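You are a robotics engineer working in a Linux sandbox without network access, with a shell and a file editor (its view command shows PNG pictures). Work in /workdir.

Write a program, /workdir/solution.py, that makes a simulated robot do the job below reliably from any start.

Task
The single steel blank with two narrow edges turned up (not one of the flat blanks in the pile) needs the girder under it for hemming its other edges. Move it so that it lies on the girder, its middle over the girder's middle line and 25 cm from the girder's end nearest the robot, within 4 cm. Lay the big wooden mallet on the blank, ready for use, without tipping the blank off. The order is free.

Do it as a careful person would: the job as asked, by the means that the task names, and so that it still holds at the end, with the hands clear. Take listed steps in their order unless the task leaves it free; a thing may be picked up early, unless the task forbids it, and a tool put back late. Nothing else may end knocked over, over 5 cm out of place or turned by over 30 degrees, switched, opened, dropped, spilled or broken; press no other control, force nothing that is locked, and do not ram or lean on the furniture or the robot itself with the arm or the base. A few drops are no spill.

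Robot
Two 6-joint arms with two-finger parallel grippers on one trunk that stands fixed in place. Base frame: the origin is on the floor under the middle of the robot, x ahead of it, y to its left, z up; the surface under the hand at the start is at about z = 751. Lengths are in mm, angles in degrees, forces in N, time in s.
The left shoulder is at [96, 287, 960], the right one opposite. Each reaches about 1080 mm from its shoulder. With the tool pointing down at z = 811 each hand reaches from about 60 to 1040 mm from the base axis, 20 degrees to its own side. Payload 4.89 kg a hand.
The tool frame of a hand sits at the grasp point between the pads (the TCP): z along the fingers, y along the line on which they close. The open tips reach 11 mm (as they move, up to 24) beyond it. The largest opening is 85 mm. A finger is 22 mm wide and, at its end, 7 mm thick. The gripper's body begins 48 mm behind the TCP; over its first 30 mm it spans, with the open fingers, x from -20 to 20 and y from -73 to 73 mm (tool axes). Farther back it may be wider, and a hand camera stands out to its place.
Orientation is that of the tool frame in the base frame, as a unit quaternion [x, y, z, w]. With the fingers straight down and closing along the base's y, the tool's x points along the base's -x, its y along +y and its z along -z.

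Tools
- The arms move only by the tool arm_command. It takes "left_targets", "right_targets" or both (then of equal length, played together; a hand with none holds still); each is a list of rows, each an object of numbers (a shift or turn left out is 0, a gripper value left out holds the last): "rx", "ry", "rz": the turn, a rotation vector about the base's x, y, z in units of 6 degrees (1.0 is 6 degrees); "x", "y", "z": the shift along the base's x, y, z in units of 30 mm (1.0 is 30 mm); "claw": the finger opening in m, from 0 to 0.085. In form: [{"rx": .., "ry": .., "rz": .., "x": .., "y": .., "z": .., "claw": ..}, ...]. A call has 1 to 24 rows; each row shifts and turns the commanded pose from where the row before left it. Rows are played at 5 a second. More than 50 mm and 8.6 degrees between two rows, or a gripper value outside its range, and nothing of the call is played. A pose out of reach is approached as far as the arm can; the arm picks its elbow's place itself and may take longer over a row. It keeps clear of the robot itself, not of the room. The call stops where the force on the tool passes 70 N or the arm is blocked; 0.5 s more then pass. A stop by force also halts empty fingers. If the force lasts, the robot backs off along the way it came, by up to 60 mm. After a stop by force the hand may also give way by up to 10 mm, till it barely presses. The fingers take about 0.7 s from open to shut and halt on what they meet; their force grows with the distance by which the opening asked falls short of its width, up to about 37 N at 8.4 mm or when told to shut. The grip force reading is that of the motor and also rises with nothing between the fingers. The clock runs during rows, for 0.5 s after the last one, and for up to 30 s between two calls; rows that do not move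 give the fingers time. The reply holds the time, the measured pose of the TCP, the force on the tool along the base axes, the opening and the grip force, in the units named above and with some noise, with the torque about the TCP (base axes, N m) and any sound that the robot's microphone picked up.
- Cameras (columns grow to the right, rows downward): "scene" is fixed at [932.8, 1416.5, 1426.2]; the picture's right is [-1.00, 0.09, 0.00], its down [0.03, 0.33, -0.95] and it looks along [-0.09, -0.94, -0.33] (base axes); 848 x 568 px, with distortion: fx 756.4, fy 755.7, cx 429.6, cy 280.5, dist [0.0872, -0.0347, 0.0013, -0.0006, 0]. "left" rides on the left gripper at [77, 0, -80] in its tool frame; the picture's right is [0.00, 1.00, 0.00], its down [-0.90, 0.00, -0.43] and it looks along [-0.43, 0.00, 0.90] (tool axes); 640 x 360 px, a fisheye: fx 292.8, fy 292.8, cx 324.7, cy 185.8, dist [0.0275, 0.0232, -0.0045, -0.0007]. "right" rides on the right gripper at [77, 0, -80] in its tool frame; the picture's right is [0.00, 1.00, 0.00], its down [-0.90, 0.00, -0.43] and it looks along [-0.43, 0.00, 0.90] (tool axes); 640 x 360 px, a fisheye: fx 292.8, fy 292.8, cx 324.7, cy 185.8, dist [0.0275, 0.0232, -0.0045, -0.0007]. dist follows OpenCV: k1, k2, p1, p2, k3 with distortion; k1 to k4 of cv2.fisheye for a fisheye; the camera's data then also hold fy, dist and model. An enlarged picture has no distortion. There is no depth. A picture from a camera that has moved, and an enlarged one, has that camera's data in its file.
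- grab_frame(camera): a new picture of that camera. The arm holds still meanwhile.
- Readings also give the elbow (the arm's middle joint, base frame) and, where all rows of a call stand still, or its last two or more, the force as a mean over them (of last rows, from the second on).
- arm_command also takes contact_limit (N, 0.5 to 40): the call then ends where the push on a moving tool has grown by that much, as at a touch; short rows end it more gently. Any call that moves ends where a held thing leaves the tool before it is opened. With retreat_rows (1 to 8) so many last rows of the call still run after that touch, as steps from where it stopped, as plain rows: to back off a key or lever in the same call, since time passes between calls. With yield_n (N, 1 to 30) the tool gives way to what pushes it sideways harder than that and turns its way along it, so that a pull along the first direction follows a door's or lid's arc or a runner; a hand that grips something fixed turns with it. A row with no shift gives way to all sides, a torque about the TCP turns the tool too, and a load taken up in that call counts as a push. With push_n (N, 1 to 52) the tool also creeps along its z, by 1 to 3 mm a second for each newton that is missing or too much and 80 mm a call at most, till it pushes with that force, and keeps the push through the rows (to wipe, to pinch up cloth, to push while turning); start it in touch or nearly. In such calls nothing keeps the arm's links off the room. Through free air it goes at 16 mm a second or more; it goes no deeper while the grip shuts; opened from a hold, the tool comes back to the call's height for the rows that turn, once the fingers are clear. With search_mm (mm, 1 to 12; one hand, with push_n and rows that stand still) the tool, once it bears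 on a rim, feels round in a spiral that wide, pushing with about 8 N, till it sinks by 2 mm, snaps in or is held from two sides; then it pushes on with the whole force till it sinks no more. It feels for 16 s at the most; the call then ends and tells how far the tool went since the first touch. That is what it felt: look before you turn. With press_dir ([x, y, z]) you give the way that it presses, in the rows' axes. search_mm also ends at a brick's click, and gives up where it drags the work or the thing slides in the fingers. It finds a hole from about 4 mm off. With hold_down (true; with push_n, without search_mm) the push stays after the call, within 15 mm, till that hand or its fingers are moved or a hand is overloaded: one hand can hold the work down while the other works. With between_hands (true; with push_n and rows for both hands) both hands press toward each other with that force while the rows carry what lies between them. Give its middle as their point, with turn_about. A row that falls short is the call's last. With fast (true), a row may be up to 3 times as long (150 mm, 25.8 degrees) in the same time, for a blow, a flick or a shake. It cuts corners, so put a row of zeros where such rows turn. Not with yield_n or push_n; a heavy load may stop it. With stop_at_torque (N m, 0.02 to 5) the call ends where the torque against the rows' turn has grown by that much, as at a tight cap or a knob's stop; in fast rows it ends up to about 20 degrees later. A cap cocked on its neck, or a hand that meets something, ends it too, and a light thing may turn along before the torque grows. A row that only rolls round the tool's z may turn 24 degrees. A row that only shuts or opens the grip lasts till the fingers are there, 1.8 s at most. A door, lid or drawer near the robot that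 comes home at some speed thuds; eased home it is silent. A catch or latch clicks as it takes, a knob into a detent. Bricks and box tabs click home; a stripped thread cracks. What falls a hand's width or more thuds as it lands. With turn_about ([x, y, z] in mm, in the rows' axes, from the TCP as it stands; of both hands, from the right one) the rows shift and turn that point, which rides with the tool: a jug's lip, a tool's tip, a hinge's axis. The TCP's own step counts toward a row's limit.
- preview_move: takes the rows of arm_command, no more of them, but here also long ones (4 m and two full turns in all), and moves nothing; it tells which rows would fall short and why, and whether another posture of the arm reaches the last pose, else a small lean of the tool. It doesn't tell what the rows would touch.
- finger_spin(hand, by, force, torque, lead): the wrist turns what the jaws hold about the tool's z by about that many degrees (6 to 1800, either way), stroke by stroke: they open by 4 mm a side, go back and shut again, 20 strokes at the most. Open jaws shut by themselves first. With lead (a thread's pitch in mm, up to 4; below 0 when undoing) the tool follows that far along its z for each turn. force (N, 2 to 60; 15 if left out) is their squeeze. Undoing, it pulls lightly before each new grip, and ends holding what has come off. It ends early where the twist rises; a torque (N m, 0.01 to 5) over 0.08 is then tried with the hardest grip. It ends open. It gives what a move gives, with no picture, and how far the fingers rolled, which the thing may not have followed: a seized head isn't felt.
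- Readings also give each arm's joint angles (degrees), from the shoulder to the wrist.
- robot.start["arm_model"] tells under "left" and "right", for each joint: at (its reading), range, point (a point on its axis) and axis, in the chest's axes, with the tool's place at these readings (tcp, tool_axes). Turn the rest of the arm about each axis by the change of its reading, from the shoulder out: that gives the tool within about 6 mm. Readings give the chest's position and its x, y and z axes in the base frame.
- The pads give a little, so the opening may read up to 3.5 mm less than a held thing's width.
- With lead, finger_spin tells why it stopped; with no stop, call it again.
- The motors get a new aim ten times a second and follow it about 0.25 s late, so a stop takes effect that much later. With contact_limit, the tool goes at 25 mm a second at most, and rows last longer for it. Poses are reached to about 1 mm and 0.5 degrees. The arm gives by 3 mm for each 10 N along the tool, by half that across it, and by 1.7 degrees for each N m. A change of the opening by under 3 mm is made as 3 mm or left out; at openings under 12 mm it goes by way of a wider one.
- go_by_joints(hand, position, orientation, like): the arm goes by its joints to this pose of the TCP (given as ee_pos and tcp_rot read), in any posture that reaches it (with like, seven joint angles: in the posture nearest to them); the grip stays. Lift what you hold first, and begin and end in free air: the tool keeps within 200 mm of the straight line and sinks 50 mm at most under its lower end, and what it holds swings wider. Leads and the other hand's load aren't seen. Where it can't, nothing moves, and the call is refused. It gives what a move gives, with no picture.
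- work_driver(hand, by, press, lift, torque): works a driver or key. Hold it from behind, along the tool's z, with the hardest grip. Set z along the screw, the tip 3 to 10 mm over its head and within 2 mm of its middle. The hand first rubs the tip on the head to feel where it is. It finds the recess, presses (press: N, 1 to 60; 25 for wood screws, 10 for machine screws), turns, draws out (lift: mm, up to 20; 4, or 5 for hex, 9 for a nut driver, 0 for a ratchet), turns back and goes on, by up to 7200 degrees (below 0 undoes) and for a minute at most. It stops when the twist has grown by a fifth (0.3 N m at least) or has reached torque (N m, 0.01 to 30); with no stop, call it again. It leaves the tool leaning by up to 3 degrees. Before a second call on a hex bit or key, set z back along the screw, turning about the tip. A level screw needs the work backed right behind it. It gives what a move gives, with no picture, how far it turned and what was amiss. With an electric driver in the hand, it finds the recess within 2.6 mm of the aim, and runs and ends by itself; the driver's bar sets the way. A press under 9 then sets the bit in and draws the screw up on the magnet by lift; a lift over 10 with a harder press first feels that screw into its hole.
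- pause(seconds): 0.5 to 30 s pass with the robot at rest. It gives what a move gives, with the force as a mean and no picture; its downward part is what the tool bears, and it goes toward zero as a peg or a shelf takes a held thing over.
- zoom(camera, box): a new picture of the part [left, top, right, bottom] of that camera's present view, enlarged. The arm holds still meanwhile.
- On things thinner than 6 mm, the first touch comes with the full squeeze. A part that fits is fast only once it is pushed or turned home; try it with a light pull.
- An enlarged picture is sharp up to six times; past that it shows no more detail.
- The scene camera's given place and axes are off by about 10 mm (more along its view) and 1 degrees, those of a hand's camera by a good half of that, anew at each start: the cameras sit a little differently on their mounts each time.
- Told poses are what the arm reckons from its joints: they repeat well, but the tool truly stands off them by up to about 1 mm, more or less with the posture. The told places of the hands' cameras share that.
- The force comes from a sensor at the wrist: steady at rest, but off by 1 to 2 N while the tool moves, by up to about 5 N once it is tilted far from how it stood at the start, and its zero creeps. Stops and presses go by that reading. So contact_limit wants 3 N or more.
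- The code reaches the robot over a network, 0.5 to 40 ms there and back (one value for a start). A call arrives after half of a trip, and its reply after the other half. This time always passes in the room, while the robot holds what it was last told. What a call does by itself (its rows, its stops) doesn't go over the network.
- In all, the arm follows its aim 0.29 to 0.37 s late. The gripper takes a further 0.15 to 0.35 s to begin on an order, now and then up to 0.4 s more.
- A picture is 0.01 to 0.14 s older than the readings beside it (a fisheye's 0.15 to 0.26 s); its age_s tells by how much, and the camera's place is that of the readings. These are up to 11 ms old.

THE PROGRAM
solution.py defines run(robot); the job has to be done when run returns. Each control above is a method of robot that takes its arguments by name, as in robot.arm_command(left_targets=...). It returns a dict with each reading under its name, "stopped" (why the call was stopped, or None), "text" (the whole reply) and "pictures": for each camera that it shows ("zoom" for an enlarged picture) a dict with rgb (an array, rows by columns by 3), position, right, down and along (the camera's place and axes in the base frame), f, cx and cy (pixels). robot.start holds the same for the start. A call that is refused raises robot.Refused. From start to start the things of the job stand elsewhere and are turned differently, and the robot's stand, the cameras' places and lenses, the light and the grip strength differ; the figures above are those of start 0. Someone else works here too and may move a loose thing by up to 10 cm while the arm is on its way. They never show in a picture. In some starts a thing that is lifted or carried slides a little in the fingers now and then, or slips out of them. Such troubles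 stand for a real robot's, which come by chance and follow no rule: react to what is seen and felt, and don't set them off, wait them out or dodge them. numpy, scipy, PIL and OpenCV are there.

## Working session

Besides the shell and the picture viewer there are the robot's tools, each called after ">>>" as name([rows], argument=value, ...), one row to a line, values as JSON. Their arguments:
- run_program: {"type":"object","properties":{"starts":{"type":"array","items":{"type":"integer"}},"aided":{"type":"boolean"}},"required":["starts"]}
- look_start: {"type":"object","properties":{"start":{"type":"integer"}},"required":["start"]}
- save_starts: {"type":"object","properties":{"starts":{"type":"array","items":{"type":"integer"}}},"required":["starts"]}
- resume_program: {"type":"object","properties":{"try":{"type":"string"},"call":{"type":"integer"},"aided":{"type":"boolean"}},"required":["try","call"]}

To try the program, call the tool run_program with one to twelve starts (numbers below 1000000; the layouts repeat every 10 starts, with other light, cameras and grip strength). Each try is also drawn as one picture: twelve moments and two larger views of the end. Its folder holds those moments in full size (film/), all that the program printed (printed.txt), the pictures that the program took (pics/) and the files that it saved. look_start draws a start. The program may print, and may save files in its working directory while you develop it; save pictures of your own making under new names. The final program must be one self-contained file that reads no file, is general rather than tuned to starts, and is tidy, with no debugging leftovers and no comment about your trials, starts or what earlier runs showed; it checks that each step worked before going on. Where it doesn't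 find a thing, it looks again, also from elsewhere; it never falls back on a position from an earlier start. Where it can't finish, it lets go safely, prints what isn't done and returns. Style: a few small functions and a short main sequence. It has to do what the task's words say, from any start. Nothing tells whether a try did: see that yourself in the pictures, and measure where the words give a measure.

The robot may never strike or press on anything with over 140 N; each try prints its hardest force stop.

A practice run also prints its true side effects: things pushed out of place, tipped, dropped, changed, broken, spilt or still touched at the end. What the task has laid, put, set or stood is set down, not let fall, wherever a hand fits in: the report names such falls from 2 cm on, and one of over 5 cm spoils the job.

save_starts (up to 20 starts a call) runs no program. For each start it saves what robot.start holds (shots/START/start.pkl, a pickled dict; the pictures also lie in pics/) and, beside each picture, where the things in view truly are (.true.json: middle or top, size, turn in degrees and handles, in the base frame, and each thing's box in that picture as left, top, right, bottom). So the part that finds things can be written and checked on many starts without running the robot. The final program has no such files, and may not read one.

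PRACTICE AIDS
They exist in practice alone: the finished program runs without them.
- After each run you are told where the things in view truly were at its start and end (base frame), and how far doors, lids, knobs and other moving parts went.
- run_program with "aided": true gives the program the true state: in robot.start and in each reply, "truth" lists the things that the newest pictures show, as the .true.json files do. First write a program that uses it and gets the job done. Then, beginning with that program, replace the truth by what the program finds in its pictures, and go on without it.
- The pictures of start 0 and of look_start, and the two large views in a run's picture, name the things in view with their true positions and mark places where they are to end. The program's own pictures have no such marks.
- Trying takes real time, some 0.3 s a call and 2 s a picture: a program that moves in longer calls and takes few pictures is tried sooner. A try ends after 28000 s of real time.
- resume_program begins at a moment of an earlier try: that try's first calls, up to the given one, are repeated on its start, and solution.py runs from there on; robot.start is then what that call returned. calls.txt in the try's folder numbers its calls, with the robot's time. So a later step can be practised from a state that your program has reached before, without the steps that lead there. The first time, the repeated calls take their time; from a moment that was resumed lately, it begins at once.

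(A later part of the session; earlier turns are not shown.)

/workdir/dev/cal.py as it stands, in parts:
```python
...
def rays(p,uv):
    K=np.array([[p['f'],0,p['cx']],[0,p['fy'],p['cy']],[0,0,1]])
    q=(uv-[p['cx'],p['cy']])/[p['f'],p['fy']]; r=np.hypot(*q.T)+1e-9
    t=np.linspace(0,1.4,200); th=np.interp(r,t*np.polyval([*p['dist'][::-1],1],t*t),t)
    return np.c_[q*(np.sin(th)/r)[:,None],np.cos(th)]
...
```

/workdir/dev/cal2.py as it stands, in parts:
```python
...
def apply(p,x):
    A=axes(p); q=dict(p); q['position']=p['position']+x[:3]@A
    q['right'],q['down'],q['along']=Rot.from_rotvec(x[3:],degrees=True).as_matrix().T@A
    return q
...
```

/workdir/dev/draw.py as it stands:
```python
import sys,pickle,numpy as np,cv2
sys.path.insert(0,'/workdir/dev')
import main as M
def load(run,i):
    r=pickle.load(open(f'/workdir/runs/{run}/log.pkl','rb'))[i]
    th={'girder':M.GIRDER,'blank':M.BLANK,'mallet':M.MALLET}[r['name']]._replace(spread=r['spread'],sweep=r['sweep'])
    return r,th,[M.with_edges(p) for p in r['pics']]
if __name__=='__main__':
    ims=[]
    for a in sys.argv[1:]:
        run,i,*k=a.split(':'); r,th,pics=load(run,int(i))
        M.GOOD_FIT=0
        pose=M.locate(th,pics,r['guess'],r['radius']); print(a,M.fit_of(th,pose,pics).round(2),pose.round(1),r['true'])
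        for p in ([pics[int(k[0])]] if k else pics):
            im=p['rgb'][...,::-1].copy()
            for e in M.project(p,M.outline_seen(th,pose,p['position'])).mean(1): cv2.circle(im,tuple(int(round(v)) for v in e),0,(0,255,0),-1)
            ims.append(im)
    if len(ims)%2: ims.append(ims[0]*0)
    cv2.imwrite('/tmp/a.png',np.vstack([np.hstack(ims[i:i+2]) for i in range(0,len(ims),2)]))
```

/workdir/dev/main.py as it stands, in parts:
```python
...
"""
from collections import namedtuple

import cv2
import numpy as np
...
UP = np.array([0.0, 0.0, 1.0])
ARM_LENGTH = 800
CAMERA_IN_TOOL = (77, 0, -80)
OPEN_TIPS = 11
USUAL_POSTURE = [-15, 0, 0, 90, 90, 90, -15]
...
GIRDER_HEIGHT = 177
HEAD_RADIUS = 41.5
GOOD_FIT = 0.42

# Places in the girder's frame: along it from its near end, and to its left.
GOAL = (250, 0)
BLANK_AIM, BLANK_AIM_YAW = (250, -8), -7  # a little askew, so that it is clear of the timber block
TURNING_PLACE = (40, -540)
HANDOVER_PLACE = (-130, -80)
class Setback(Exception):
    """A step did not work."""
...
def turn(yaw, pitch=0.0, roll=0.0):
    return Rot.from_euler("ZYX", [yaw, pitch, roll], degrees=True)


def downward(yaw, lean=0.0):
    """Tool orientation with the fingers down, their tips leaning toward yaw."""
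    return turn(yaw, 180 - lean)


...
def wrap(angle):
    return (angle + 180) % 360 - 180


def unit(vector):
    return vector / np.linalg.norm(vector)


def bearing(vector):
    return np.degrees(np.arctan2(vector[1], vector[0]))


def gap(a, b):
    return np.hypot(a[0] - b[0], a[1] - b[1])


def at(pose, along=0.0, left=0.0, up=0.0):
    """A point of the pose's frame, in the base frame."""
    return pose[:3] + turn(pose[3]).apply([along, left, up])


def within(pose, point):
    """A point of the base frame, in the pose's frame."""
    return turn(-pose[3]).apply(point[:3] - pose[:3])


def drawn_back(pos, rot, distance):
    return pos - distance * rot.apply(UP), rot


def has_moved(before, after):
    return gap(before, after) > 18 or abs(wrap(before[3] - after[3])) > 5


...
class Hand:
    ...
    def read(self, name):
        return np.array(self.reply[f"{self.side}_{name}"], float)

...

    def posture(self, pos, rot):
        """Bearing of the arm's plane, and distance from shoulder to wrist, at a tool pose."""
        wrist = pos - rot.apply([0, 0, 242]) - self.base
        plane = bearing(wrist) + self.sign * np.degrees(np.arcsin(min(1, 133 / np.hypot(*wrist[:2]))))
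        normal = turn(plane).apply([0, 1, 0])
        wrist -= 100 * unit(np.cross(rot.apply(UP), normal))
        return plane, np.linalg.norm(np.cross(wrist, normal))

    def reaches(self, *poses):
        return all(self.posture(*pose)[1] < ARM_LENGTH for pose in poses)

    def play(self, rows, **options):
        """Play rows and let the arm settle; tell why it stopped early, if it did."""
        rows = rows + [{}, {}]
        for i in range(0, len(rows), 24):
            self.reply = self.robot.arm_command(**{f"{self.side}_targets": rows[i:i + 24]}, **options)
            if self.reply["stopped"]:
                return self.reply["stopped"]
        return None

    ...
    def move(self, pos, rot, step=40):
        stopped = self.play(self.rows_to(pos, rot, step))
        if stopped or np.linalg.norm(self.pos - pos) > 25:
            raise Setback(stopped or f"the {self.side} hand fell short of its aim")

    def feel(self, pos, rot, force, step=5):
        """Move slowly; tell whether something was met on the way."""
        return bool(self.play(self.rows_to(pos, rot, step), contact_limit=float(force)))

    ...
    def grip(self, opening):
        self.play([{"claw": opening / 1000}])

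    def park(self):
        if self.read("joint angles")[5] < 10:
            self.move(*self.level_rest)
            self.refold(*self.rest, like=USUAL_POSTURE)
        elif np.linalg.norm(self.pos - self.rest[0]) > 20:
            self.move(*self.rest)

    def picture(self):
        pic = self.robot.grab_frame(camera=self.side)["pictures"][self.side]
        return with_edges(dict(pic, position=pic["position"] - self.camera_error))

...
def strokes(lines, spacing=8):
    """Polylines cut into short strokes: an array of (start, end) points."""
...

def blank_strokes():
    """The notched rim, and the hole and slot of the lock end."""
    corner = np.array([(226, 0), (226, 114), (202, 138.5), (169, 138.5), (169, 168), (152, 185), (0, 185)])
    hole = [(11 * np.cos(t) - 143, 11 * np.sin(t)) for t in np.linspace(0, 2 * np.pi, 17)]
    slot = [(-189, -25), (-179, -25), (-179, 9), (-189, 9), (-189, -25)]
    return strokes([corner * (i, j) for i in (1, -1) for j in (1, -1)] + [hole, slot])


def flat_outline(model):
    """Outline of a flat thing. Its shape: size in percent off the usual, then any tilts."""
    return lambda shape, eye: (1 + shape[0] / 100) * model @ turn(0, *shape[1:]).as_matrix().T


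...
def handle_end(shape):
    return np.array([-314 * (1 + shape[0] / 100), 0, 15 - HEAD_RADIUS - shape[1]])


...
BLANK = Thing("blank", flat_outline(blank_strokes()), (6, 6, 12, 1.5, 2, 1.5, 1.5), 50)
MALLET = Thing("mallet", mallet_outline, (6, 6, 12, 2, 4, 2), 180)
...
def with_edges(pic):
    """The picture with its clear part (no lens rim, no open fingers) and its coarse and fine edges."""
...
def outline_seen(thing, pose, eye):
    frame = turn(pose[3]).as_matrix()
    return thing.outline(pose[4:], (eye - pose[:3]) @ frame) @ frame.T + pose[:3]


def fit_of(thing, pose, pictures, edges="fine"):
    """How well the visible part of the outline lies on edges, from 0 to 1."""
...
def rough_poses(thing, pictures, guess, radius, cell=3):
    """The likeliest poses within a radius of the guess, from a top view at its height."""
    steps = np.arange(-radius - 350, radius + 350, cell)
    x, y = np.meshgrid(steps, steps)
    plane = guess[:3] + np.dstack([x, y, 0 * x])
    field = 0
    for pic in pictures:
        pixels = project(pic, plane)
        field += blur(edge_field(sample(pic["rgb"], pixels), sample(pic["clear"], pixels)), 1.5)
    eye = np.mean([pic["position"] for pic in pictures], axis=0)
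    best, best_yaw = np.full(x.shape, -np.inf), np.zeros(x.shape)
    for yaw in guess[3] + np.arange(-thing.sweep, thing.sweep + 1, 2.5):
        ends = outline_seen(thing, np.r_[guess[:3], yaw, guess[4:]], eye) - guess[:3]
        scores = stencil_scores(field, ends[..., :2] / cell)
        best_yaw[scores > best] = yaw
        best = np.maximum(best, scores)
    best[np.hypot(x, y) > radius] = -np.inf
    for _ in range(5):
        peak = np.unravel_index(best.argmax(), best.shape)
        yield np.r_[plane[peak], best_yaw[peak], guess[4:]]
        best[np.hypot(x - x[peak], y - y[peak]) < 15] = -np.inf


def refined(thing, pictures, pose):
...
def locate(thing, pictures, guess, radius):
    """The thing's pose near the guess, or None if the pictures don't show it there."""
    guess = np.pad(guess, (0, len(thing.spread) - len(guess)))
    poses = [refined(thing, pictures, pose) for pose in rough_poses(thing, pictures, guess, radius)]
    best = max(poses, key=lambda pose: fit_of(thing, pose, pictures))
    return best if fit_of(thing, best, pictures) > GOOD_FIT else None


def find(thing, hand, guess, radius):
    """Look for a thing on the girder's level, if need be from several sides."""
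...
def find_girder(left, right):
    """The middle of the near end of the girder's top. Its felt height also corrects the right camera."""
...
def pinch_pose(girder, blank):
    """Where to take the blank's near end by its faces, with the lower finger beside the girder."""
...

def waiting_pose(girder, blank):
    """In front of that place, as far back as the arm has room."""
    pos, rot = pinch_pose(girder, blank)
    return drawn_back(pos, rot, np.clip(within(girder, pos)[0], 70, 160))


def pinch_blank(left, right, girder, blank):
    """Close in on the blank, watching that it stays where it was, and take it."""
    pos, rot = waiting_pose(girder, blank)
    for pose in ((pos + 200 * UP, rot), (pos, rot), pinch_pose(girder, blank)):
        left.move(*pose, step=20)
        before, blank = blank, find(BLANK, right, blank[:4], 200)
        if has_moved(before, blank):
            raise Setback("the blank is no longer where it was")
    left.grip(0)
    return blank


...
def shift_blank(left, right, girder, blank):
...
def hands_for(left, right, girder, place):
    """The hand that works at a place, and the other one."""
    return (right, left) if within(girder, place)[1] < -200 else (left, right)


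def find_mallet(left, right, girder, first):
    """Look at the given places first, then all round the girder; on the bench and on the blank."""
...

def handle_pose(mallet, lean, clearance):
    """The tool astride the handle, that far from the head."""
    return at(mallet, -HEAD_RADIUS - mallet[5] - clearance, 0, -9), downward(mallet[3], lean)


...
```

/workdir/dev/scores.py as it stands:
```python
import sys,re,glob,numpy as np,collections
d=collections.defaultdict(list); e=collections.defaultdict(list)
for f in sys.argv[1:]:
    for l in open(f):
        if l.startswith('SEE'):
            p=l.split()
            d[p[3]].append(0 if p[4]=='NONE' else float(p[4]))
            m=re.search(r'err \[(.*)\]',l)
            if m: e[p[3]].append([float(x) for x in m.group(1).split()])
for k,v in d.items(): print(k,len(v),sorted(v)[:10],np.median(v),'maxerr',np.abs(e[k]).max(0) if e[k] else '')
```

View /tmp/a.png

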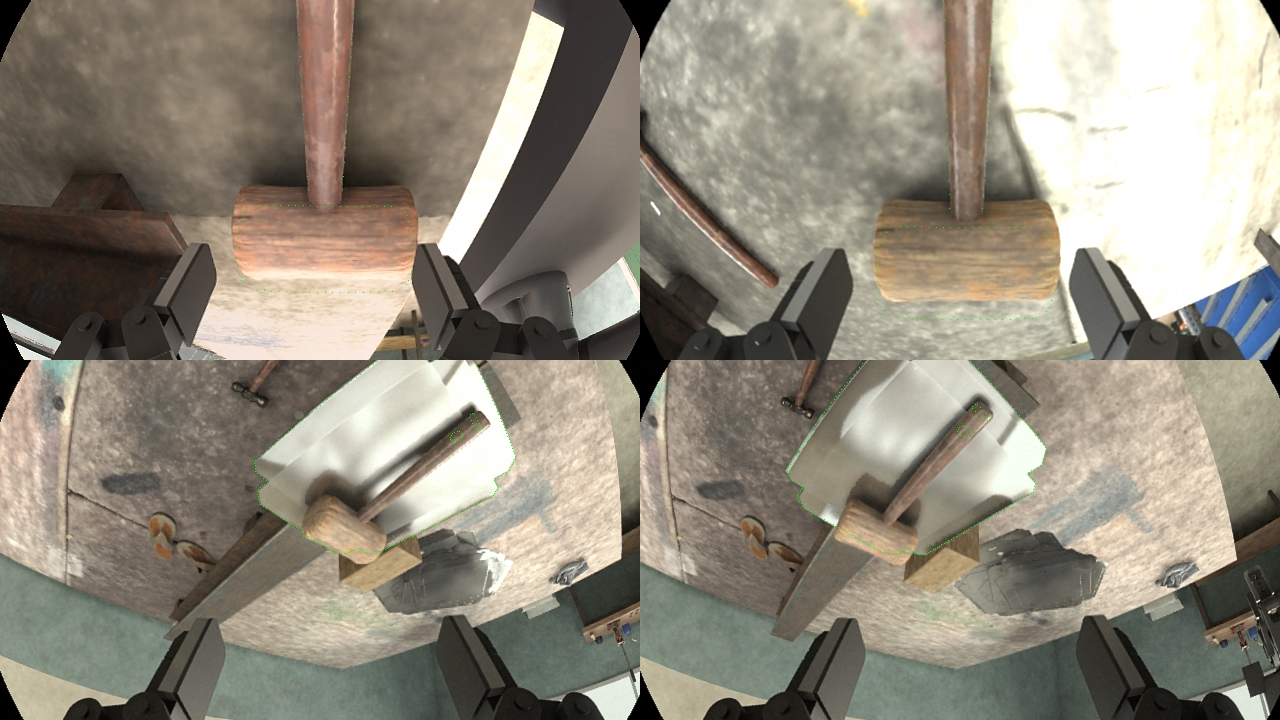

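```bash
cd /workdir && python3 - <<'E'
s=open('dev/main.py').read()
a=s.index('    def posture(self, pos, rot):'); b=s.index('    def play(self')
s=s[:a]+'''    def posture(self, pos, rot):
        """At a tool pose: bearing of the arm's plane, distance from shoulder to wrist, and turn of the last joint."""
        wrist = pos - rot.apply([0, 0, 242]) - self.base
        plane = bearing(wrist) + self.sign * np.degrees(np.arcsin(min(1, 133 / np.hypot(*wrist[:2]))))
        normal = turn(plane).apply([0, 1, 0])
        link = unit(np.cross(rot.apply(UP), normal))
        return plane, np.linalg.norm(np.cross(wrist - 100 * link, normal)), bearing(rot.inv().apply(-link))

    def reaches(self, *poses):
        postures = [self.posture(*pose) for pose in poses]
        return all(stretch < ARM_LENGTH and abs(twist) < WRIST_TWIST for _, stretch, twist in postures)

'''+s[b:]
s=s.replace('ARM_LENGTH = 800\n','ARM_LENGTH = 800\nWRIST_TWIST = 162\n')
s=s.replace('''        ends = outline_seen(thing, np.r_[guess[:3], yaw, guess[4:]], eye) - guess[:3]
''','''        rays = outline_seen(thing, np.r_[guess[:3], yaw, guess[4:]], eye) - eye
        ends = eye + rays * (guess[2] - eye[2]) / rays[..., 2:] - guess[:3]
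''')
s=s.replace('for pose in rough_poses(thing, pictures, guess, radius)]','for pose in (guess, *rough_poses(thing, pictures, guess, radius))]')
a=s.index('def handle_pose(mallet'); 
s=s[:a]+'''def handle_pose(mallet, hold, clearance):
    """The tool astride the handle, that far from the head. The hold is its orientation in the mallet's frame."""
    return at(mallet, -HEAD_RADIUS - mallet[5] - clearance, 0, -9), turn(mallet[3]) * hold


def holds_handle(hand):
    return 15 < hand.read("width") < 38


def way_to_girder(girder, mallet, hold):
    """Tool poses that lift the mallet and, if it lies off to the right, carry it low to the girder's end."""
    pos, rot = handle_pose(mallet, hold, 8)
    across, low = turn(girder[3] + 90) * hold, pos[2] + 55 - girder[2]
    along, left, _ = within(girder, mallet)
    poses = [(pos + 55 * UP, rot)]
    if left < -200:
        if along > -60 or abs(wrap(mallet[3] - girder[3] - 90)) > 45:
            poses += [(at(girder, *TURNING_PLACE, low), rot), (at(girder, *TURNING_PLACE, low), across),
                      (at(girder, HANDOVER_PLACE[0], -400, low), across)]
        poses += [(at(girder, *HANDOVER_PLACE, low), across)]
    return poses


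def way_onto_blank(girder, blank, mallet, hold, start, yaw):
    """Tool poses that raise the mallet and carry it along the girder till it is over the blank's middle."""
    high = 92
    middle = np.r_[at(girder, within(girder, blank)[0], 0, high + 9), yaw]
    laid = np.r_[at(middle, -handle_end(mallet[4:])[0] / 2 - 27), yaw, mallet[4:]]
    poses = [(np.r_[start[0][:2], girder[2] + high], start[1])]
    if mallet[2] < girder[2]:
        poses += [(at(girder, 110, 0, high), turn(yaw) * hold)]
    return poses + [handle_pose(laid, hold, 16)]


def plan_carry(hand, girder, blank, mallet):
    """A hold and tool poses that the arm can follow: onto the blank, or else to where the other hand takes over."""
    for lean in (20, 10, 0, -10):
        for roll, onto_blank in ((0, True), (0, False), (180, False), (180, True)):
            hold = downward(0, lean) * turn(roll)
            poses = way_to_girder(girder, mallet, hold)
            if onto_blank:
                poses += way_onto_blank(girder, blank, mallet, hold, poses[-1], girder[3] + roll)
            ends = [drawn_back(*handle_pose(mallet, hold, 32), room) for room in (0, 220)] + [drawn_back(*poses[-1], 100)]
            if len(poses) > 1 and hand.reaches(*poses, *ends):
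                return hold, poses
    raise Setback("the mallet is out of reach")


def close_in(hand, mallet, hold):
    """Come down over the mallet, looking on the way. Gives its pose as seen from there."""
    close_up = MALLET._replace(spread=(5, 5, 2, 2, 1, 1), sweep=10)
    for distance in (220, 120):
        hand.move(*drawn_back(*handle_pose(mallet, hold, 32), distance))
        before, mallet = mallet, locate(close_up, [hand.picture()], mallet, 60)
        if mallet is None or has_moved(before, mallet):
            raise Setback("the mallet is no longer where it was")
    return mallet


def take_mallet(hand, mallet, hold):
    """Grip the handle hard by the head, so that the head can't sag, and lift it. Gives its weight."""
    empty = hand.read("ft_force")[2]
    pos, rot = handle_pose(mallet, hold, 32)
    if hand.feel(pos + 10 * UP, rot, 8):
        raise Setback("the fingers met something above the handle")
    hand.grip(42)
    lift = 6 if hand.feel(pos, rot, 6, step=3) else 0
    hand.move(np.r_[handle_pose(mallet, hold, 8)[0][:2], hand.pos[2] + lift], rot, step=4)
    hand.grip(0)
    if not holds_handle(hand):
        raise Setback("the fingers missed the handle")
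    hand.move(hand.pos + 55 * UP, rot, step=10)
    return empty - hand.read("ft_force")[2]


def shift_mallet(left, right, girder, blank, mallet):
    """Lay the mallet on the blank, or else where the other hand can take it. Gives where it was let go."""
    hand, other = hands_for(left, right, girder, mallet)
    other.park()
    hold, poses = plan_carry(hand, girder, blank, mallet)
    mallet, weight = close_in(hand, mallet, hold), 10
    try:
        weight = take_mallet(hand, mallet, hold)
        for pose in poses[1:]:
            hand.move(*pose, step=25)
    finally:
        if holds_handle(hand):
            lowest = np.r_[hand.pos[:2], girder[2] - GIRDER_HEIGHT + 15]
            hand.feel(lowest, hand.rot, np.clip(weight + 10, 12, 40), step=3)
        hand.grip(85)
        hand.move(*drawn_back(hand.pos, hand.rot, np.clip(girder[2] + 180 - hand.pos[2], 0, 200)), step=25)
    return hand.pos


def lies_on(blank, mallet):
    ends = [within(blank, point) for point in (at(mallet, 20), at(mallet, *handle_end(mallet[4:])))]
    return all(abs(along) < 226 and abs(left) < 90 and -20 < up < 70 for along, left, up in ends)


# ---------------------------------------------------------------- the job

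def run(robot):
    left, right = Hand(robot, "left"), Hand(robot, "right")
    girder, hint, set_down = None, [], False
    undone = "the blank is not in its place and the mallet is not on it"
    for _ in range(14):
        try:
            left.park()
            if girder is None:
                girder = find_girder(left, right)
            blank = find(BLANK, right, np.r_[at(girder, 350, 70), girder[3]], 330)
            if gap(blank, at(girder, *GOAL)) > 25:
                shift_blank(left, right, girder, blank)
                continue
            undone = "the mallet is not laid on the blank"
            mallet = find_mallet(left, right, girder, hint)
            if set_down and lies_on(blank, mallet):
                undone = None
                break
            set_down = False
            hint = [shift_mallet(left, right, girder, blank, mallet)]
            set_down = True
        except (Setback, robot.Refused) as setback:
            print("Setback:", setback)
    for hand in (right, left):
        with suppress(Setback, robot.Refused):
            hand.park()
    print(f"Not done: {undone}." if undone else "Done.")
'''
s=s.replace('from collections import namedtuple\n','from collections import namedtuple\nfrom contextlib import suppress\n')
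open('dev/main.py','w').write(s)
E
cat > dev/t2.py <<'E'
import sys,glob,pickle,numpy as np,collections
sys.path.insert(0,'/workdir/dev')
import main as M
from multiprocessing import Pool
corner = np.array([(226, 0), (226, 114), (202, 138.5), (169, 138.5), (169, 168), (152, 185), (0, 185)])
PLAIN=M.BLANK._replace(outline=M.flat_outline(M.strokes([corner*(i,j) for i in (1,-1) for j in (1,-1)])))
def go(f):
    out=[];L=pickle.load(open(f,'rb'))
    idx=[i for i in range(len(L)) if i in (0,2,6,8,9,10) or i>=len(L)-6 or (f.find('54')>0 and i in(22,26))]
    for i in idx:
        r=L[i]
        if r['true'] is None: continue
        pics=[M.with_edges(p) for p in r['pics']]
        for nm,th in {'girder':[('girder',M.GIRDER)],'blank':[('blank',M.BLANK),('plain',PLAIN)],'mallet':[('mallet',M.MALLET)]}[r['name']]:
            th=th._replace(spread=r['spread'],sweep=r['sweep']); g=np.pad(r['guess'],(0,len(th.spread)-len(r['guess'])))
            ps=[M.refined(th,pics,p) for p in (g,*M.rough_poses(th,pics,g,r['radius']))]
            sc=[M.fit_of(th,p,pics) for p in ps]; b=ps[int(np.argmax(sc))]
            false=max([s for s,p in zip(sc,ps) if M.gap(p,b)>15 or abs(M.wrap(p[3]-b[3]))>10]+[0])
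            out.append((nm+str(len(pics)),max(sc),false,M.gap(b,r['true'])))
    return out
if __name__=='__main__':
    d=collections.defaultdict(list)
    for o in Pool(2).map(go,sys.argv[1:]):
        for k,*v in o: d[k].append(v)
    for k,v in d.items():
        v=np.array(v); print(k,len(v),'true',np.sort(v[:,0])[:5].round(2),'false',np.sort(v[:,1])[-5:].round(2),'margin',(v[:,0]-v[:,1]).min().round(2),'err',np.sort(v[:,2])[-3:].round(0))
E
time OMP_NUM_THREADS=1 python3 dev/t2.py runs/009*/log.pkl; cat dev/main.py dev/probe.py > solution.py
```

```text
girder2 8 true [0.56 0.56 0.58 0.62 0.63] false [0.38 0.4  0.44 0.44 0.46] margin 0.1 err [ 8. 10. 11.]
blank2 32 true [0.47 0.48 0.5  0.51 0.54] false [0.33 0.36 0.36 0.4  0.43] margin 0.17 err [ 8.  9. 12.]
plain2 32 true [0.55 0.55 0.56 0.57 0.57] false [0.36 0.37 0.37 0.41 0.48] margin 0.13 err [ 9.  9. 13.]
mallet2 22 true [0.61 0.61 0.62 0.62 0.63] false [0.34 0.37 0.38 0.43 0.44] margin 0.19 err [12. 13. 14.]
mallet1 33 true [0.53 0.54 0.56 0.56 0.57] false [0.43 0.43 0.45 0.45 0.46] margin 0.08 err [12. 17. 18.]
real	1m49.152s
user	3m17.853s
sys	0m0.991s
```

```bash
cd /workdir && python3 - <<'E'
s=open('dev/main.py').read()
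a=s.index('def blank_strokes():'); b=s.index('def flat_outline')
s=s[:a]+'''def blank_strokes():
    """The rim with its four notched corners."""
    corner = np.array([(226, 0), (226, 114), (202, 138.5), (169, 138.5), (169, 168), (152, 185), (0, 185)])
    return strokes([corner * (i, j) for i in (1, -1) for j in (1, -1)])


'''+s[b:]
s=s.replace('GOOD_FIT = 0.42','GOOD_FIT = 0.47')
s=s.replace('''def has_moved(before, after):
    return gap(before, after) > 18 or''','''def has_moved(before, after, tolerance):
    return gap(before, after) > tolerance or''')
s=s.replace('has_moved(before, blank)','has_moved(before, blank, 15)').replace('has_moved(before, mallet)','has_moved(before, mallet, 30)')
s=s.replace('''def waiting_pose(girder, blank):
    """In front of that place, as far back as the arm has room."""
    pos, rot = pinch_pose(girder, blank)
    return drawn_back(pos, rot, np.clip(within(girder, pos)[0], 70, 160))


''','')
s=s.replace('''    pos, rot = waiting_pose(girder, blank)
    for pose in ((pos + 200 * UP, rot), (pos, rot), pinch_pose(girder, blank)):
        left.move(*pose, step=20)
''','''    room = np.clip(within(girder, pinch_pose(girder, blank)[0])[0], 70, 160)
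    for distance, height in ((room, 200), (room, 0), (60, 0), (0, 0)):
        pos, rot = drawn_back(*pinch_pose(girder, blank), distance)
        left.move(pos + height * UP, rot, step=20)
''')
open('dev/main.py','w').write(s)
E
cat dev/main.py dev/probe.py > solution.py
```

```text
(no output)
```

>>> run_program(starts=[54,57,58,62,66,69], aided=true)

```text
start 54: the program ran to its end; ended at 269 s after 117 calls; force stops 0; side effects: none; picture: runs/010_start54/film.png
truly, at the start (base frame, mm): half-hemmed blank middle [982.0, 381.0, 926.0], turned -90.0 degrees; steel girder middle [1297.0, 200.0, 841.0], turned -93.0 degrees; wooden mallet middle [692.0, -350.0, 782.0], turned -179.0 degrees; lock end hem of the half-hemmed blank middle [761.0, 380.0, 926.0], turned to 0.0 degrees (shut 0.0, open 90.0); lock end flange of the half-hemmed blank middle [791.0, 380.0, 926.0], turned to 0.0 degrees (shut 0.0, open 90.0)
truly, at the end (base frame, mm): half-hemmed blank middle [749.0, 220.0, 930.0], turned -100.0 degrees; steel girder middle [1297.0, 200.0, 841.0], turned -93.0 degrees; wooden mallet middle [742.0, 223.0, 960.0], turned -3.0 degrees; lock end hem of the half-hemmed blank middle [531.0, 258.0, 930.0], turned to 0.0 degrees (shut 0.0, open 90.0); lock end flange of the half-hemmed blank middle [560.0, 253.0, 930.0], turned to -0.1 degrees (shut 0.0, open 90.0); left side hem of the half-hemmed blank middle [780.0, 397.0, 934.0], turned to 138.0 degrees (shut 0.0, open 90.0)
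truly, parts that move: lock end hem of the half-hemmed blank turns from 0 (shut) to 90 (open) degrees: 0 at the start, 0 to 0 on the way, 0 at the end; lock end flange of the half-hemmed blank turns from 0 (shut) to 90 (open) degrees: 0 at the start, -0.1 to 0 on the way, -0.1 at the end; left side flange of the half-hemmed blank turns from 0 (shut) to 90 (open) degrees: -0 at the start, -0 to -0 on the way, -0 at the end; left side hem of the half-hemmed blank turns from 0 (shut) to 90 (open) degrees: 138 at the start, 138 to 138 on the way, 138 at the end; right side flange of the half-hemmed blank turns from 0 (shut) to 90 (open) degrees: -0 at the start, -0 to -0 on the way, -0 at the end; right side hem of the half-hemmed blank turns from 0 (shut) to 90 (open) degrees: 62 at the start, 62 to 62 on the way, 62 at the end; lock end flange of the first blank turns from 0 (shut) to 90 (open) degrees: 0 at the start, 0 to 0 on the way, 0 at the end; lock end hem of the sixth blank turns from 0 (shut) to 90 (open) degrees: 0 at the start, 0 to 0 on the way, 0 at the end
Done.

start 57: the program ran to its end; ended at 285 s after 119 calls; force stops 0; side effects: none; picture: runs/010_start57/film.png
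truly, at the start (base frame, mm): half-hemmed blank middle [962.0, 116.0, 924.0], turned -85.0 degrees; steel girder middle [1290.0, -39.0, 837.0], turned -88.0 degrees; wooden mallet middle [743.0, -546.0, 781.0], turned 161.0 degrees
truly, at the end (base frame, mm): half-hemmed blank middle [748.0, -60.0, 926.0], turned -95.0 degrees; steel girder middle [1290.0, -39.0, 837.0], turned -88.0 degrees; wooden mallet middle [748.0, -60.0, 959.0], turned 1.0 degrees
truly, parts that move: lock end hem of the half-hemmed blank turns from 0 (shut) to 90 (open) degrees: 0 at the start, 0 to 0 on the way, 0 at the end; lock end flange of the half-hemmed blank turns from 0 (shut) to 90 (open) degrees: 0 at the start, -0.2 to 0 on the way, -0.2 at the end; right side hem of the half-hemmed blank turns from 0 (shut) to 90 (open) degrees: 62 at the start, 62 to 62 on the way, 62 at the end; right side flange of the half-hemmed blank turns from 0 (shut) to 90 (open) degrees: -0 at the start, -0 to -0 on the way, -0 at the end; left side hem of the half-hemmed blank turns from 0 (shut) to 90 (open) degrees: 138 at the start, 138 to 138 on the way, 138 at the end; left side flange of the half-hemmed blank turns from 0 (shut) to 90 (open) degrees: -0 at the start, -0 to -0 on the way, -0 at the end; lock end hem of the sixth blank turns from 0 (shut) to 90 (open) degrees: 0 at the start, 0 to 0 on the way, 0 at the end; lock end hem of the fifth blank turns from 0 (shut) to 90 (open) degrees: 0 at the start, 0 to 0 on the way, 0 at the end
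Done.

start 58: the program ran to its end; ended at 274 s after 119 calls; force stops 0; side effects: none; picture: runs/010_start58/film.png
truly, at the start (base frame, mm): half-hemmed blank middle [1024.0, 309.0, 928.0], turned -81.0 degrees; steel girder middle [1363.0, 179.0, 840.0], turned -84.0 degrees; wooden mallet middle [816.0, -375.0, 784.0], turned 171.0 degrees; lock end hem of the half-hemmed blank middle [806.0, 273.0, 928.0], turned to 0.0 degrees (shut 0.0, open 90.0); lock end flange of the half-hemmed blank middle [835.0, 277.0, 928.0], turned to 0.0 degrees (shut 0.0, open 90.0)
truly, at the end (base frame, mm): half-hemmed blank middle [817.0, 116.0, 929.0], turned -91.0 degrees; steel girder middle [1363.0, 179.0, 840.0], turned -84.0 degrees; wooden mallet middle [814.0, 115.0, 962.0], turned 8.0 degrees
truly, parts that move: lock end hem of the half-hemmed blank turns from 0 (shut) to 90 (open) degrees: 0 at the start, 0 to 0 on the way, 0 at the end; lock end flange of the half-hemmed blank turns from 0 (shut) to 90 (open) degrees: 0 at the start, -0.2 to 0 on the way, -0.2 at the end; left side hem of the half-hemmed blank turns from 0 (shut) to 90 (open) degrees: 138 at the start, 138 to 138 on the way, 138 at the end; left side flange of the half-hemmed blank turns from 0 (shut) to 90 (open) degrees: -0 at the start, -0 to -0 on the way, -0 at the end; lock end hem of the first blank turns from 0 (shut) to 90 (open) degrees: 0 at the start, 0 to 0 on the way, 0 at the end; lock end flange of the first blank turns from 0 (shut) to 90 (open) degrees: 0 at the start, 0 to 0 on the way, 0 at the end; lock end hem of the sixth blank turns from 0 (shut) to 90 (open) degrees: 0 at the start, 0 to 0 on the way, 0 at the end; right side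 flange of the half-hemmed blank turns from 0 (shut) to 90 (open) degrees: -0 at the start, -0 to -0 on the way, -0 at the end
Done.

start 62: the program ran to its end; ended at 286 s after 119 calls; force stops 0; side effects: none; picture: runs/010_start62/film.png
truly, at the start (base frame, mm): half-hemmed blank middle [1042.0, 397.0, 932.0], turned -81.0 degrees; steel girder middle [1381.0, 268.0, 839.0], turned -84.0 degrees; wooden mallet middle [922.0, -281.0, 783.0], turned -156.0 degrees; lock end hem of the half-hemmed blank middle [824.0, 361.0, 932.0], turned to -0.0 degrees (shut 0.0, open 90.0); lock end flange of the half-hemmed blank middle [853.0, 366.0, 932.0], turned to -0.0 degrees (shut 0.0, open 90.0)
truly, at the end (base frame, mm): half-hemmed blank middle [839.0, 201.0, 928.0], turned -91.0 degrees; steel girder middle [1381.0, 268.0, 839.0], turned -84.0 degrees; wooden mallet middle [829.0, 203.0, 961.0], turned 6.0 degrees
truly, parts that move: lock end hem of the half-hemmed blank turns from 0 (shut) to 90 (open) degrees: -0 at the start, -0 to -0 on the way, -0 at the end; lock end flange of the half-hemmed blank turns from 0 (shut) to 90 (open) degrees: -0 at the start, -0.2 to -0 on the way, -0.2 at the end; left side flange of the half-hemmed blank turns from 0 (shut) to 90 (open) degrees: -0 at the start, -0 to -0 on the way, -0 at the end; left side hem of the half-hemmed blank turns from 0 (shut) to 90 (open) degrees: 138 at the start, 138 to 138 on the way, 138 at the end; lock end hem of the first blank turns from 0 (shut) to 90 (open) degrees: 0 at the start, 0 to 0 on the way, 0 at the end; lock end flange of the first blank turns from 0 (shut) to 90 (open) degrees: 0 at the start, 0 to 0 on the way, 0 at the end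; lock end hem of the sixth blank turns from 0 (shut) to 90 (open) degrees: 0 at the start, 0 to 0 on the way, 0 at the end; right side flange of the half-hemmed blank turns from 0 (shut) to 90 (open) degrees: 0 at the start, 0 to 0 on the way, -0 at the end
Done.

start 66: the program ran to its end; ended at 271 s after 117 calls; force stops 0; side effects: none; picture: runs/010_start66/film.png
truly, at the start (base frame, mm): half-hemmed blank middle [1045.0, 410.0, 932.0], turned -83.0 degrees; steel girder middle [1378.0, 266.0, 847.0], turned -86.0 degrees; wooden mallet middle [832.0, -399.0, 790.0], turned 160.0 degrees; lock end hem of the half-hemmed blank middle [825.0, 384.0, 932.0], turned to 0.0 degrees (shut 0.0, open 90.0); lock end flange of the half-hemmed blank middle [854.0, 387.0, 932.0], turned to 0.0 degrees (shut 0.0, open 90.0)
truly, at the end (base frame, mm): half-hemmed blank middle [836.0, 225.0, 936.0], turned -94.0 degrees; steel girder middle [1378.0, 266.0, 847.0], turned -86.0 degrees; wooden mallet middle [832.0, 213.0, 969.0], turned 3.0 degrees; lock end hem of the half-hemmed blank middle [615.0, 240.0, 936.0], turned to -0.0 degrees (shut 0.0, open 90.0); lock end flange of the half-hemmed blank middle [644.0, 238.0, 936.0], turned to -0.2 degrees (shut 0.0, open 90.0)
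truly, parts that move: lock end hem of the half-hemmed blank turns from 0 (shut) to 90 (open) degrees: 0 at the start, 0 to 0 on the way, -0 at the end; lock end flange of the half-hemmed blank turns from 0 (shut) to 90 (open) degrees: 0 at the start, -0.2 to 0 on the way, -0.2 at the end; left side flange of the half-hemmed blank turns from 0 (shut) to 90 (open) degrees: -0 at the start, -0 to -0 on the way, -0 at the end; left side hem of the half-hemmed blank turns from 0 (shut) to 90 (open) degrees: 138 at the start, 138 to 138 on the way, 138 at the end; lock end hem of the first blank turns from 0 (shut) to 90 (open) degrees: 0 at the start, 0 to 0 on the way, 0 at the end; lock end flange of the first blank turns from 0 (shut) to 90 (open) degrees: 0 at the start, 0 to 0 on the way, 0 at the end; lock end hem of the sixth blank turns from 0 (shut) to 90 (open) degrees: 0 at the start, 0 to 0 on the way, 0 at the end; right side flange of the half-hemmed blank turns from 0 (shut) to 90 (open) degrees: -0 at the start, -0 to -0 on the way, -0 at the end
Done.

start 69: the program ran to its end; ended at 211 s after 94 calls; force stops 0; side effects: none; picture: runs/010_start69/film.png
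truly, at the start (base frame, mm): half-hemmed blank middle [988.0, 210.0, 942.0], turned -90.0 degrees; steel girder middle [1307.0, -35.0, 839.0], turned -92.0 degrees; wooden mallet middle [629.0, -546.0, 783.0], turned 44.0 degrees; lock end hem of the half-hemmed blank middle [767.0, 209.0, 942.0], turned to -0.0 degrees (shut 0.0, open 90.0); lock end flange of the half-hemmed blank middle [796.0, 209.0, 942.0], turned to -0.0 degrees (shut 0.0, open 90.0)
truly, at the end (base frame, mm): half-hemmed blank middle [754.0, -23.0, 928.0], turned -100.0 degrees; steel girder middle [1307.0, -35.0, 839.0], turned -92.0 degrees; wooden mallet middle [752.0, -12.0, 961.0], turned -3.0 degrees
truly, parts that move: lock end hem of the half-hemmed blank turns from 0 (shut) to 90 (open) degrees: -0 at the start, -0 to -0 on the way, 0 at the end; lock end flange of the half-hemmed blank turns from 0 (shut) to 90 (open) degrees: -0 at the start, -0.2 to -0 on the way, -0.2 at the end; left side hem of the half-hemmed blank turns from 0 (shut) to 90 (open) degrees: 138 at the start, 138 to 138 on the way, 138 at the end; left side flange of the half-hemmed blank turns from 0 (shut) to 90 (open) degrees: -0 at the start, -0 to -0 on the way, -0 at the end; lock end hem of the sixth blank turns from 0 (shut) to 90 (open) degrees: 0 at the start, 0 to 0 on the way, 0 at the end; lock end hem of the fifth blank turns from 0 (shut) to 90 (open) degrees: 0 at the start, 0 to 0 on the way, 0 at the end; lock end hem of the first blank turns from 0 (shut) to 90 (open) degrees: 0 at the start, 0 to 0 on the way, 0 at the end; lock end flange of the first blank turns from 0 (shut) to 90 (open) degrees: 0 at the start, 0 to 0 on the way, 0 at the end
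Done.
```

View /workdir/runs/010_start57/film.png

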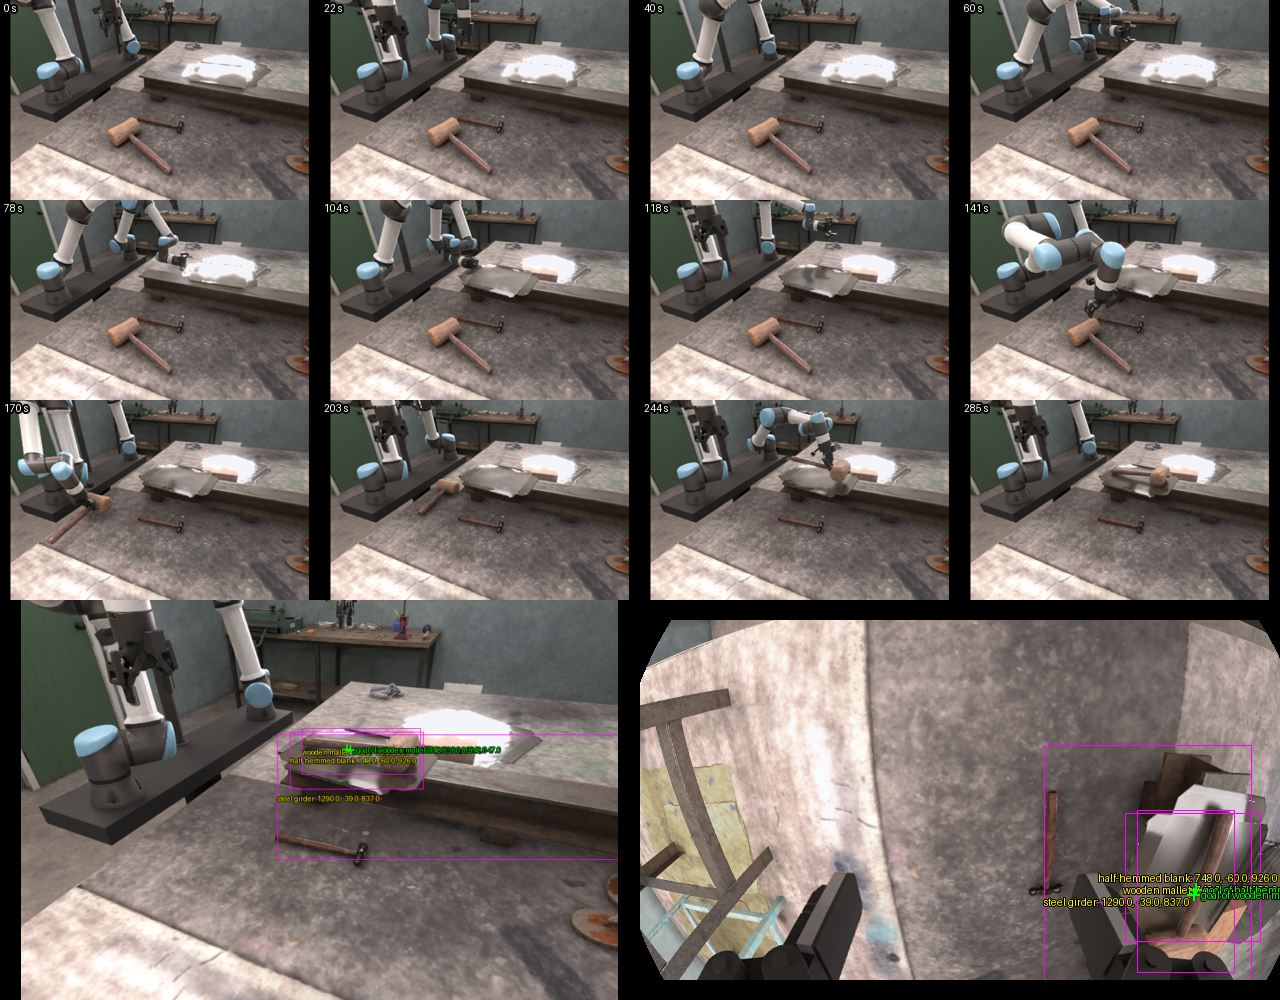

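```bash
cd /workdir && python3 dev/scores.py runs/010*/log.txt; cat > dev/forces.py <<'E'
import sys,re,numpy as np,collections
kinds=collections.Counter()
for f in sys.argv[1:]:
    best=(0,'');G=0
    for l in open(f):
        m=re.search(r'F \[(.*?)\].* w (\S+) (\S+)',l)
        if m:
            F=np.linalg.norm([float(x) for x in m.group(1).split()]); best=max(best,(round(F,1),l[:34].strip()+' w'+m.group(2))); G=max(G,float(m.group(3)))
        if 'TXT' in l: kinds[re.sub(r'[\d.]+','#',l[l.index('TXT'):])[:170]]+=1
    print(f.split('/')[1],'G',G,'maxF',best)
for k,v in kinds.items(): print(v,k)
E
python3 dev/forces.py runs/010*/log.txt runs/009_start{13,50,51,55,56}/log.txt
```

```text
girder2 12 [0.56, 0.57, 0.58, 0.58, 0.59, 0.62, 0.62, 0.62, 0.63, 0.64] 0.62 maxerr [ 5.2 10.8 14.7  1.3]
blank2 53 [0.51, 0.55, 0.57, 0.58, 0.58, 0.58, 0.58, 0.59, 0.59, 0.59] 0.63 maxerr [ 9.6 21.2 11.9  1. ]
mallet2 17 [0.61, 0.61, 0.61, 0.61, 0.62, 0.63, 0.63, 0.64, 0.64, 0.65] 0.64 maxerr [11.2 11.4 15.4  1.1]
mallet1 22 [0.56, 0.57, 0.57, 0.58, 0.58, 0.59, 0.59, 0.6, 0.62, 0.62] 0.625 maxerr [ 9.4 14.1 11.7  1.4]
010_start54 G 39.2 maxF (np.float64(12.1), 'l 223.8 [ 359.6  169.1 1020.5] F w27.6')
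010_start57 G 53.1 maxF (np.float64(15.6), 'l 234.0 [ 359.2 -149.1  848.9] F w27.9')
010_start58 G 96.2 maxF (np.float64(14.0), 'r 152.5 [ 743.  -367.3  840.8] F w27.2')
010_start62 G 82.2 maxF (np.float64(10.7), 'l 87.2 [822.4 459.9 956.2] F [ - w1.2')
010_start66 G 61.7 maxF (np.float64(11.1), 'l 84.4 [832.3 471.2 955.9] F [-0 w1.7')
010_start69 G 68.3 maxF (np.float64(8.1), 'l 85.8 [789.4 310.8 966.9] F [-1 w1.5')
009_start13 G 22.6 maxF (np.float64(10.3), 'l 77.0 [853.7 502.1 940.9] F [-4 w4.4')
009_start50 G 46.2 maxF (np.float64(13.4), 'r 153.9 [391.7 121.5 838. ] F [ w28.1')
009_start51 G 54.9 maxF (np.float64(11.6), 'r 160.5 [ 372.7  -15.  1015.4] F w27.3')
009_start55 G 52.5 maxF (np.float64(11.2), 'l 80.7 [623.3 326.8 950.6] F [ 1 w4.8')
009_start56 G 39.4 maxF (np.float64(8.6), 'l 78.3 [835.2 475.3 956.6] F [-1 w4.3')
20 TXT', ["stopped in row # (left hand): the force on the tool changed by as much as was asked; the commanded pose now lies on the row's line, as far along as the tool got"]
11 TXT', ["stopped in row # (right hand): the force on the tool changed by as much as was asked; the commanded pose now lies on the row's line, as far along as the tool got"
```

```bash
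cd /workdir && f=$(grep -lE 'blank2.*err \[ *[-0-9.]+ +-?2[01]\.' runs/010*/log.txt | head -1); echo $f; grep -E 'girder2|blank2' $f | cut -c1-130; grep 'blank2  0.51' runs/010*/log.txt | cut -c1-150; r=$(grep -l 'blank2  0.51' runs/010*/log.txt | cut -d/ -f2); n=$(grep 'blank2  0.51' runs/$r/log.txt | cut -d' ' -f2); python3 dev/draw.py $r:$n
```

```text
runs/010_start66/log.txt
SEE 0 t7.3 girder2  0.62 [580.1 199.4 931.5   2.8  -3.8] err [  0.2 -10.8  -3.5  -1.2] tilt 0.0
SEE 1 t12.3 girder2  0.58 [576.  201.4 934.1   2.7  -0.7] err [-3.9 -8.8 -0.9 -1.3] tilt 0.0
SEE 2 t38.5 blank2  0.57 [1040.1  388.8  930.1    6.5   -1.3    0.4   -2.2] err [ -4.9 -21.2  -1.9  -0.5] tilt 2.0
SEE 3 t56.3 blank2  0.60 [1038.2  390.8  929.3    6.4   -0.9    0.8   -2.4] err [ -6.8 -19.2  -2.7  -0.6] tilt 2.0
SEE 4 t64.5 blank2  0.60 [1039.3  390.7  928.6    6.5   -0.4    1.    -2.5] err [ -5.7 -19.3  -3.4  -0.5] tilt 2.0
SEE 5 t71.7 blank2  0.60 [1039.5  391.4  928.4    6.5   -0.5    0.9   -2.5] err [ -5.5 -18.6  -3.6  -0.5] tilt 2.0
SEE 6 t78.5 blank2  0.59 [1039.   390.4  928.9    6.4   -1.     0.7   -2.3] err [ -6.  -19.6  -3.1  -0.6] tilt 2.0
SEE 7 t94.0 blank2  0.63 [832.2 211.1 954.3  -5.    0.4  -1.3  -0.2] err [ -1.8 -11.9  -6.7  -1. ] tilt 1.0
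SEE 8 t122.1 blank2  0.69 [830.9 212.1 930.2  -4.8  -0.4  -0.2  -0.4] err [ -5.1 -12.9  -5.8  -0.8] tilt 0.0
SEE 12 t183.3 blank2  0.69 [831.9 212.2 928.7  -4.8  -0.1  -0.   -0.6] err [ -4.1 -12.8  -7.3  -0.8] tilt 0.0
SEE 16 t252.2 blank2  0.60 [832.5 213.1 928.3  -4.8   0.2   0.1  -0.6] err [ -3.5 -11.9  -7.7  -0.8] tilt 0.0
runs/010_start57/log.txt:SEE 16 t265.2 blank2  0.51 [744.3 -64.2 937.6  -5.3  -0.5   0.1  -0.2] err [-3.7 -4.2 11.6 -0.3] tilt 0.0
010_start57:16 0.51 [ 7.443e+02 -6.420e+01  9.376e+02 -5.300e+00 -5.000e-01  1.000e-01
 -2.000e-01] [748. -60. 926.  -5.   0.]
```

View /tmp/a.png

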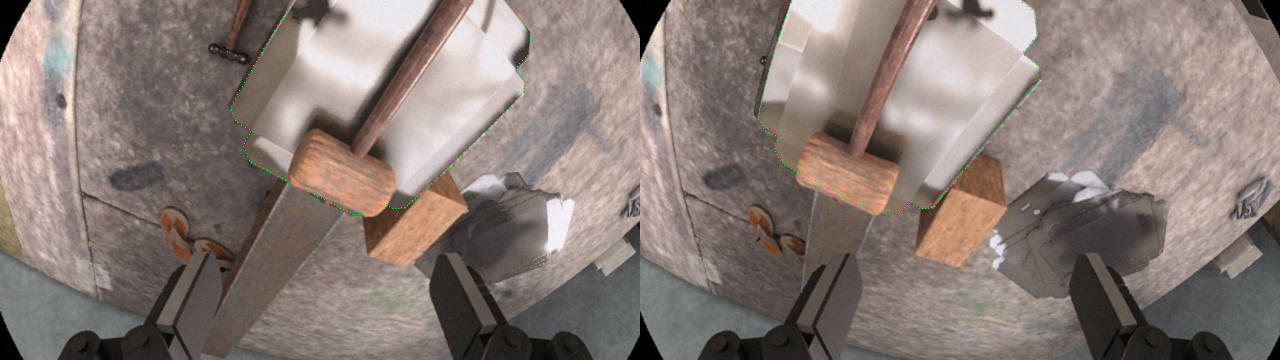

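```bash
cd /workdir && python3 - <<'E'
s=open('dev/main.py').read()
a=s.index('def shift_mallet(')
s=s[:a]+'''def let_go_of_mallet(hand, girder, weight):
    """Lower the mallet, if it is held, till something bears it; open and draw back."""
    hand.play([])
    if holds_handle(hand):
        lowest = np.r_[hand.pos[:2], girder[2] - GIRDER_HEIGHT + 15]
        hand.feel(lowest, hand.rot, np.clip(weight + 10, 12, 40), step=3)
    hand.grip(85)
    hand.move(*drawn_back(hand.pos, hand.rot, np.clip(girder[2] + 180 - hand.pos[2], 0, 200)), step=25)


def shift_mallet(left, right, girder, blank, mallet):
    """Lay the mallet on the blank, or else where the other hand can take it. Gives where it was let go."""
    hand, other = hands_for(left, right, girder, mallet)
    other.park()
    hold, poses = plan_carry(hand, girder, blank, mallet)
    mallet, weight = close_in(hand, mallet, hold), 10
    try:
        weight = take_mallet(hand, mallet, hold)
        for pose in poses[1:]:
            hand.move(*pose, step=25)
            if not holds_handle(hand):
                raise Setback("the mallet slipped out of the fingers")
    finally:
        let_go_of_mallet(hand, girder, weight)
    return poses[-1][0]


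def lies_on(blank, mallet):
    """Whether head and handle both rest on the blank, the head near its middle line."""
    head, butt = (within(blank, point) for point in (mallet, at(mallet, *handle_end(mallet[4:]))))
    return np.all(abs(head) < (200, 55, 70)) and np.all(abs(butt) < (226, 120, 45))


# ---------------------------------------------------------------- the job

def run(robot):
    left, right = Hand(robot, "left"), Hand(robot, "right")
    girder, mallet_places, blank_done, mallet_done = None, [], False, False
    for _ in range(14):
        try:
            left.park()
            if girder is None:
                girder = find_girder(left, right)
            blank = find(BLANK, right, np.r_[at(girder, *(GOAL if blank_done else BLANK_AREA)), girder[3]], 330)
            blank_done = gap(blank, at(girder, *GOAL)) < 25
            if not blank_done:
                shift_blank(left, right, girder, blank)
                continue
            mallet = find_mallet(left, right, girder, mallet_places)
            mallet_done = lies_on(blank, mallet)
            if mallet_done:
                break
            mallet_places = [shift_mallet(left, right, girder, blank, mallet)]
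        except (Setback, robot.Refused) as setback:
            print("Setback:", setback)
    for hand in (right, left):
        with suppress(Setback, robot.Refused):
            hand.park()
    print("The blank lies in its place." if blank_done else "Not done: the blank is not in its place.")
    print("The mallet lies on it." if mallet_done else "Not done: the mallet is not laid on the blank.")
'''
s=s.replace('GOAL = (250, 0)\n','GOAL = (250, 0)\nBLANK_AREA = (350, 70)  # where the search for the blank begins\n')
open('dev/main.py','w').write(s)
E
cat dev/main.py dev/probe.py > solution.py
```

```text
(no output)
```

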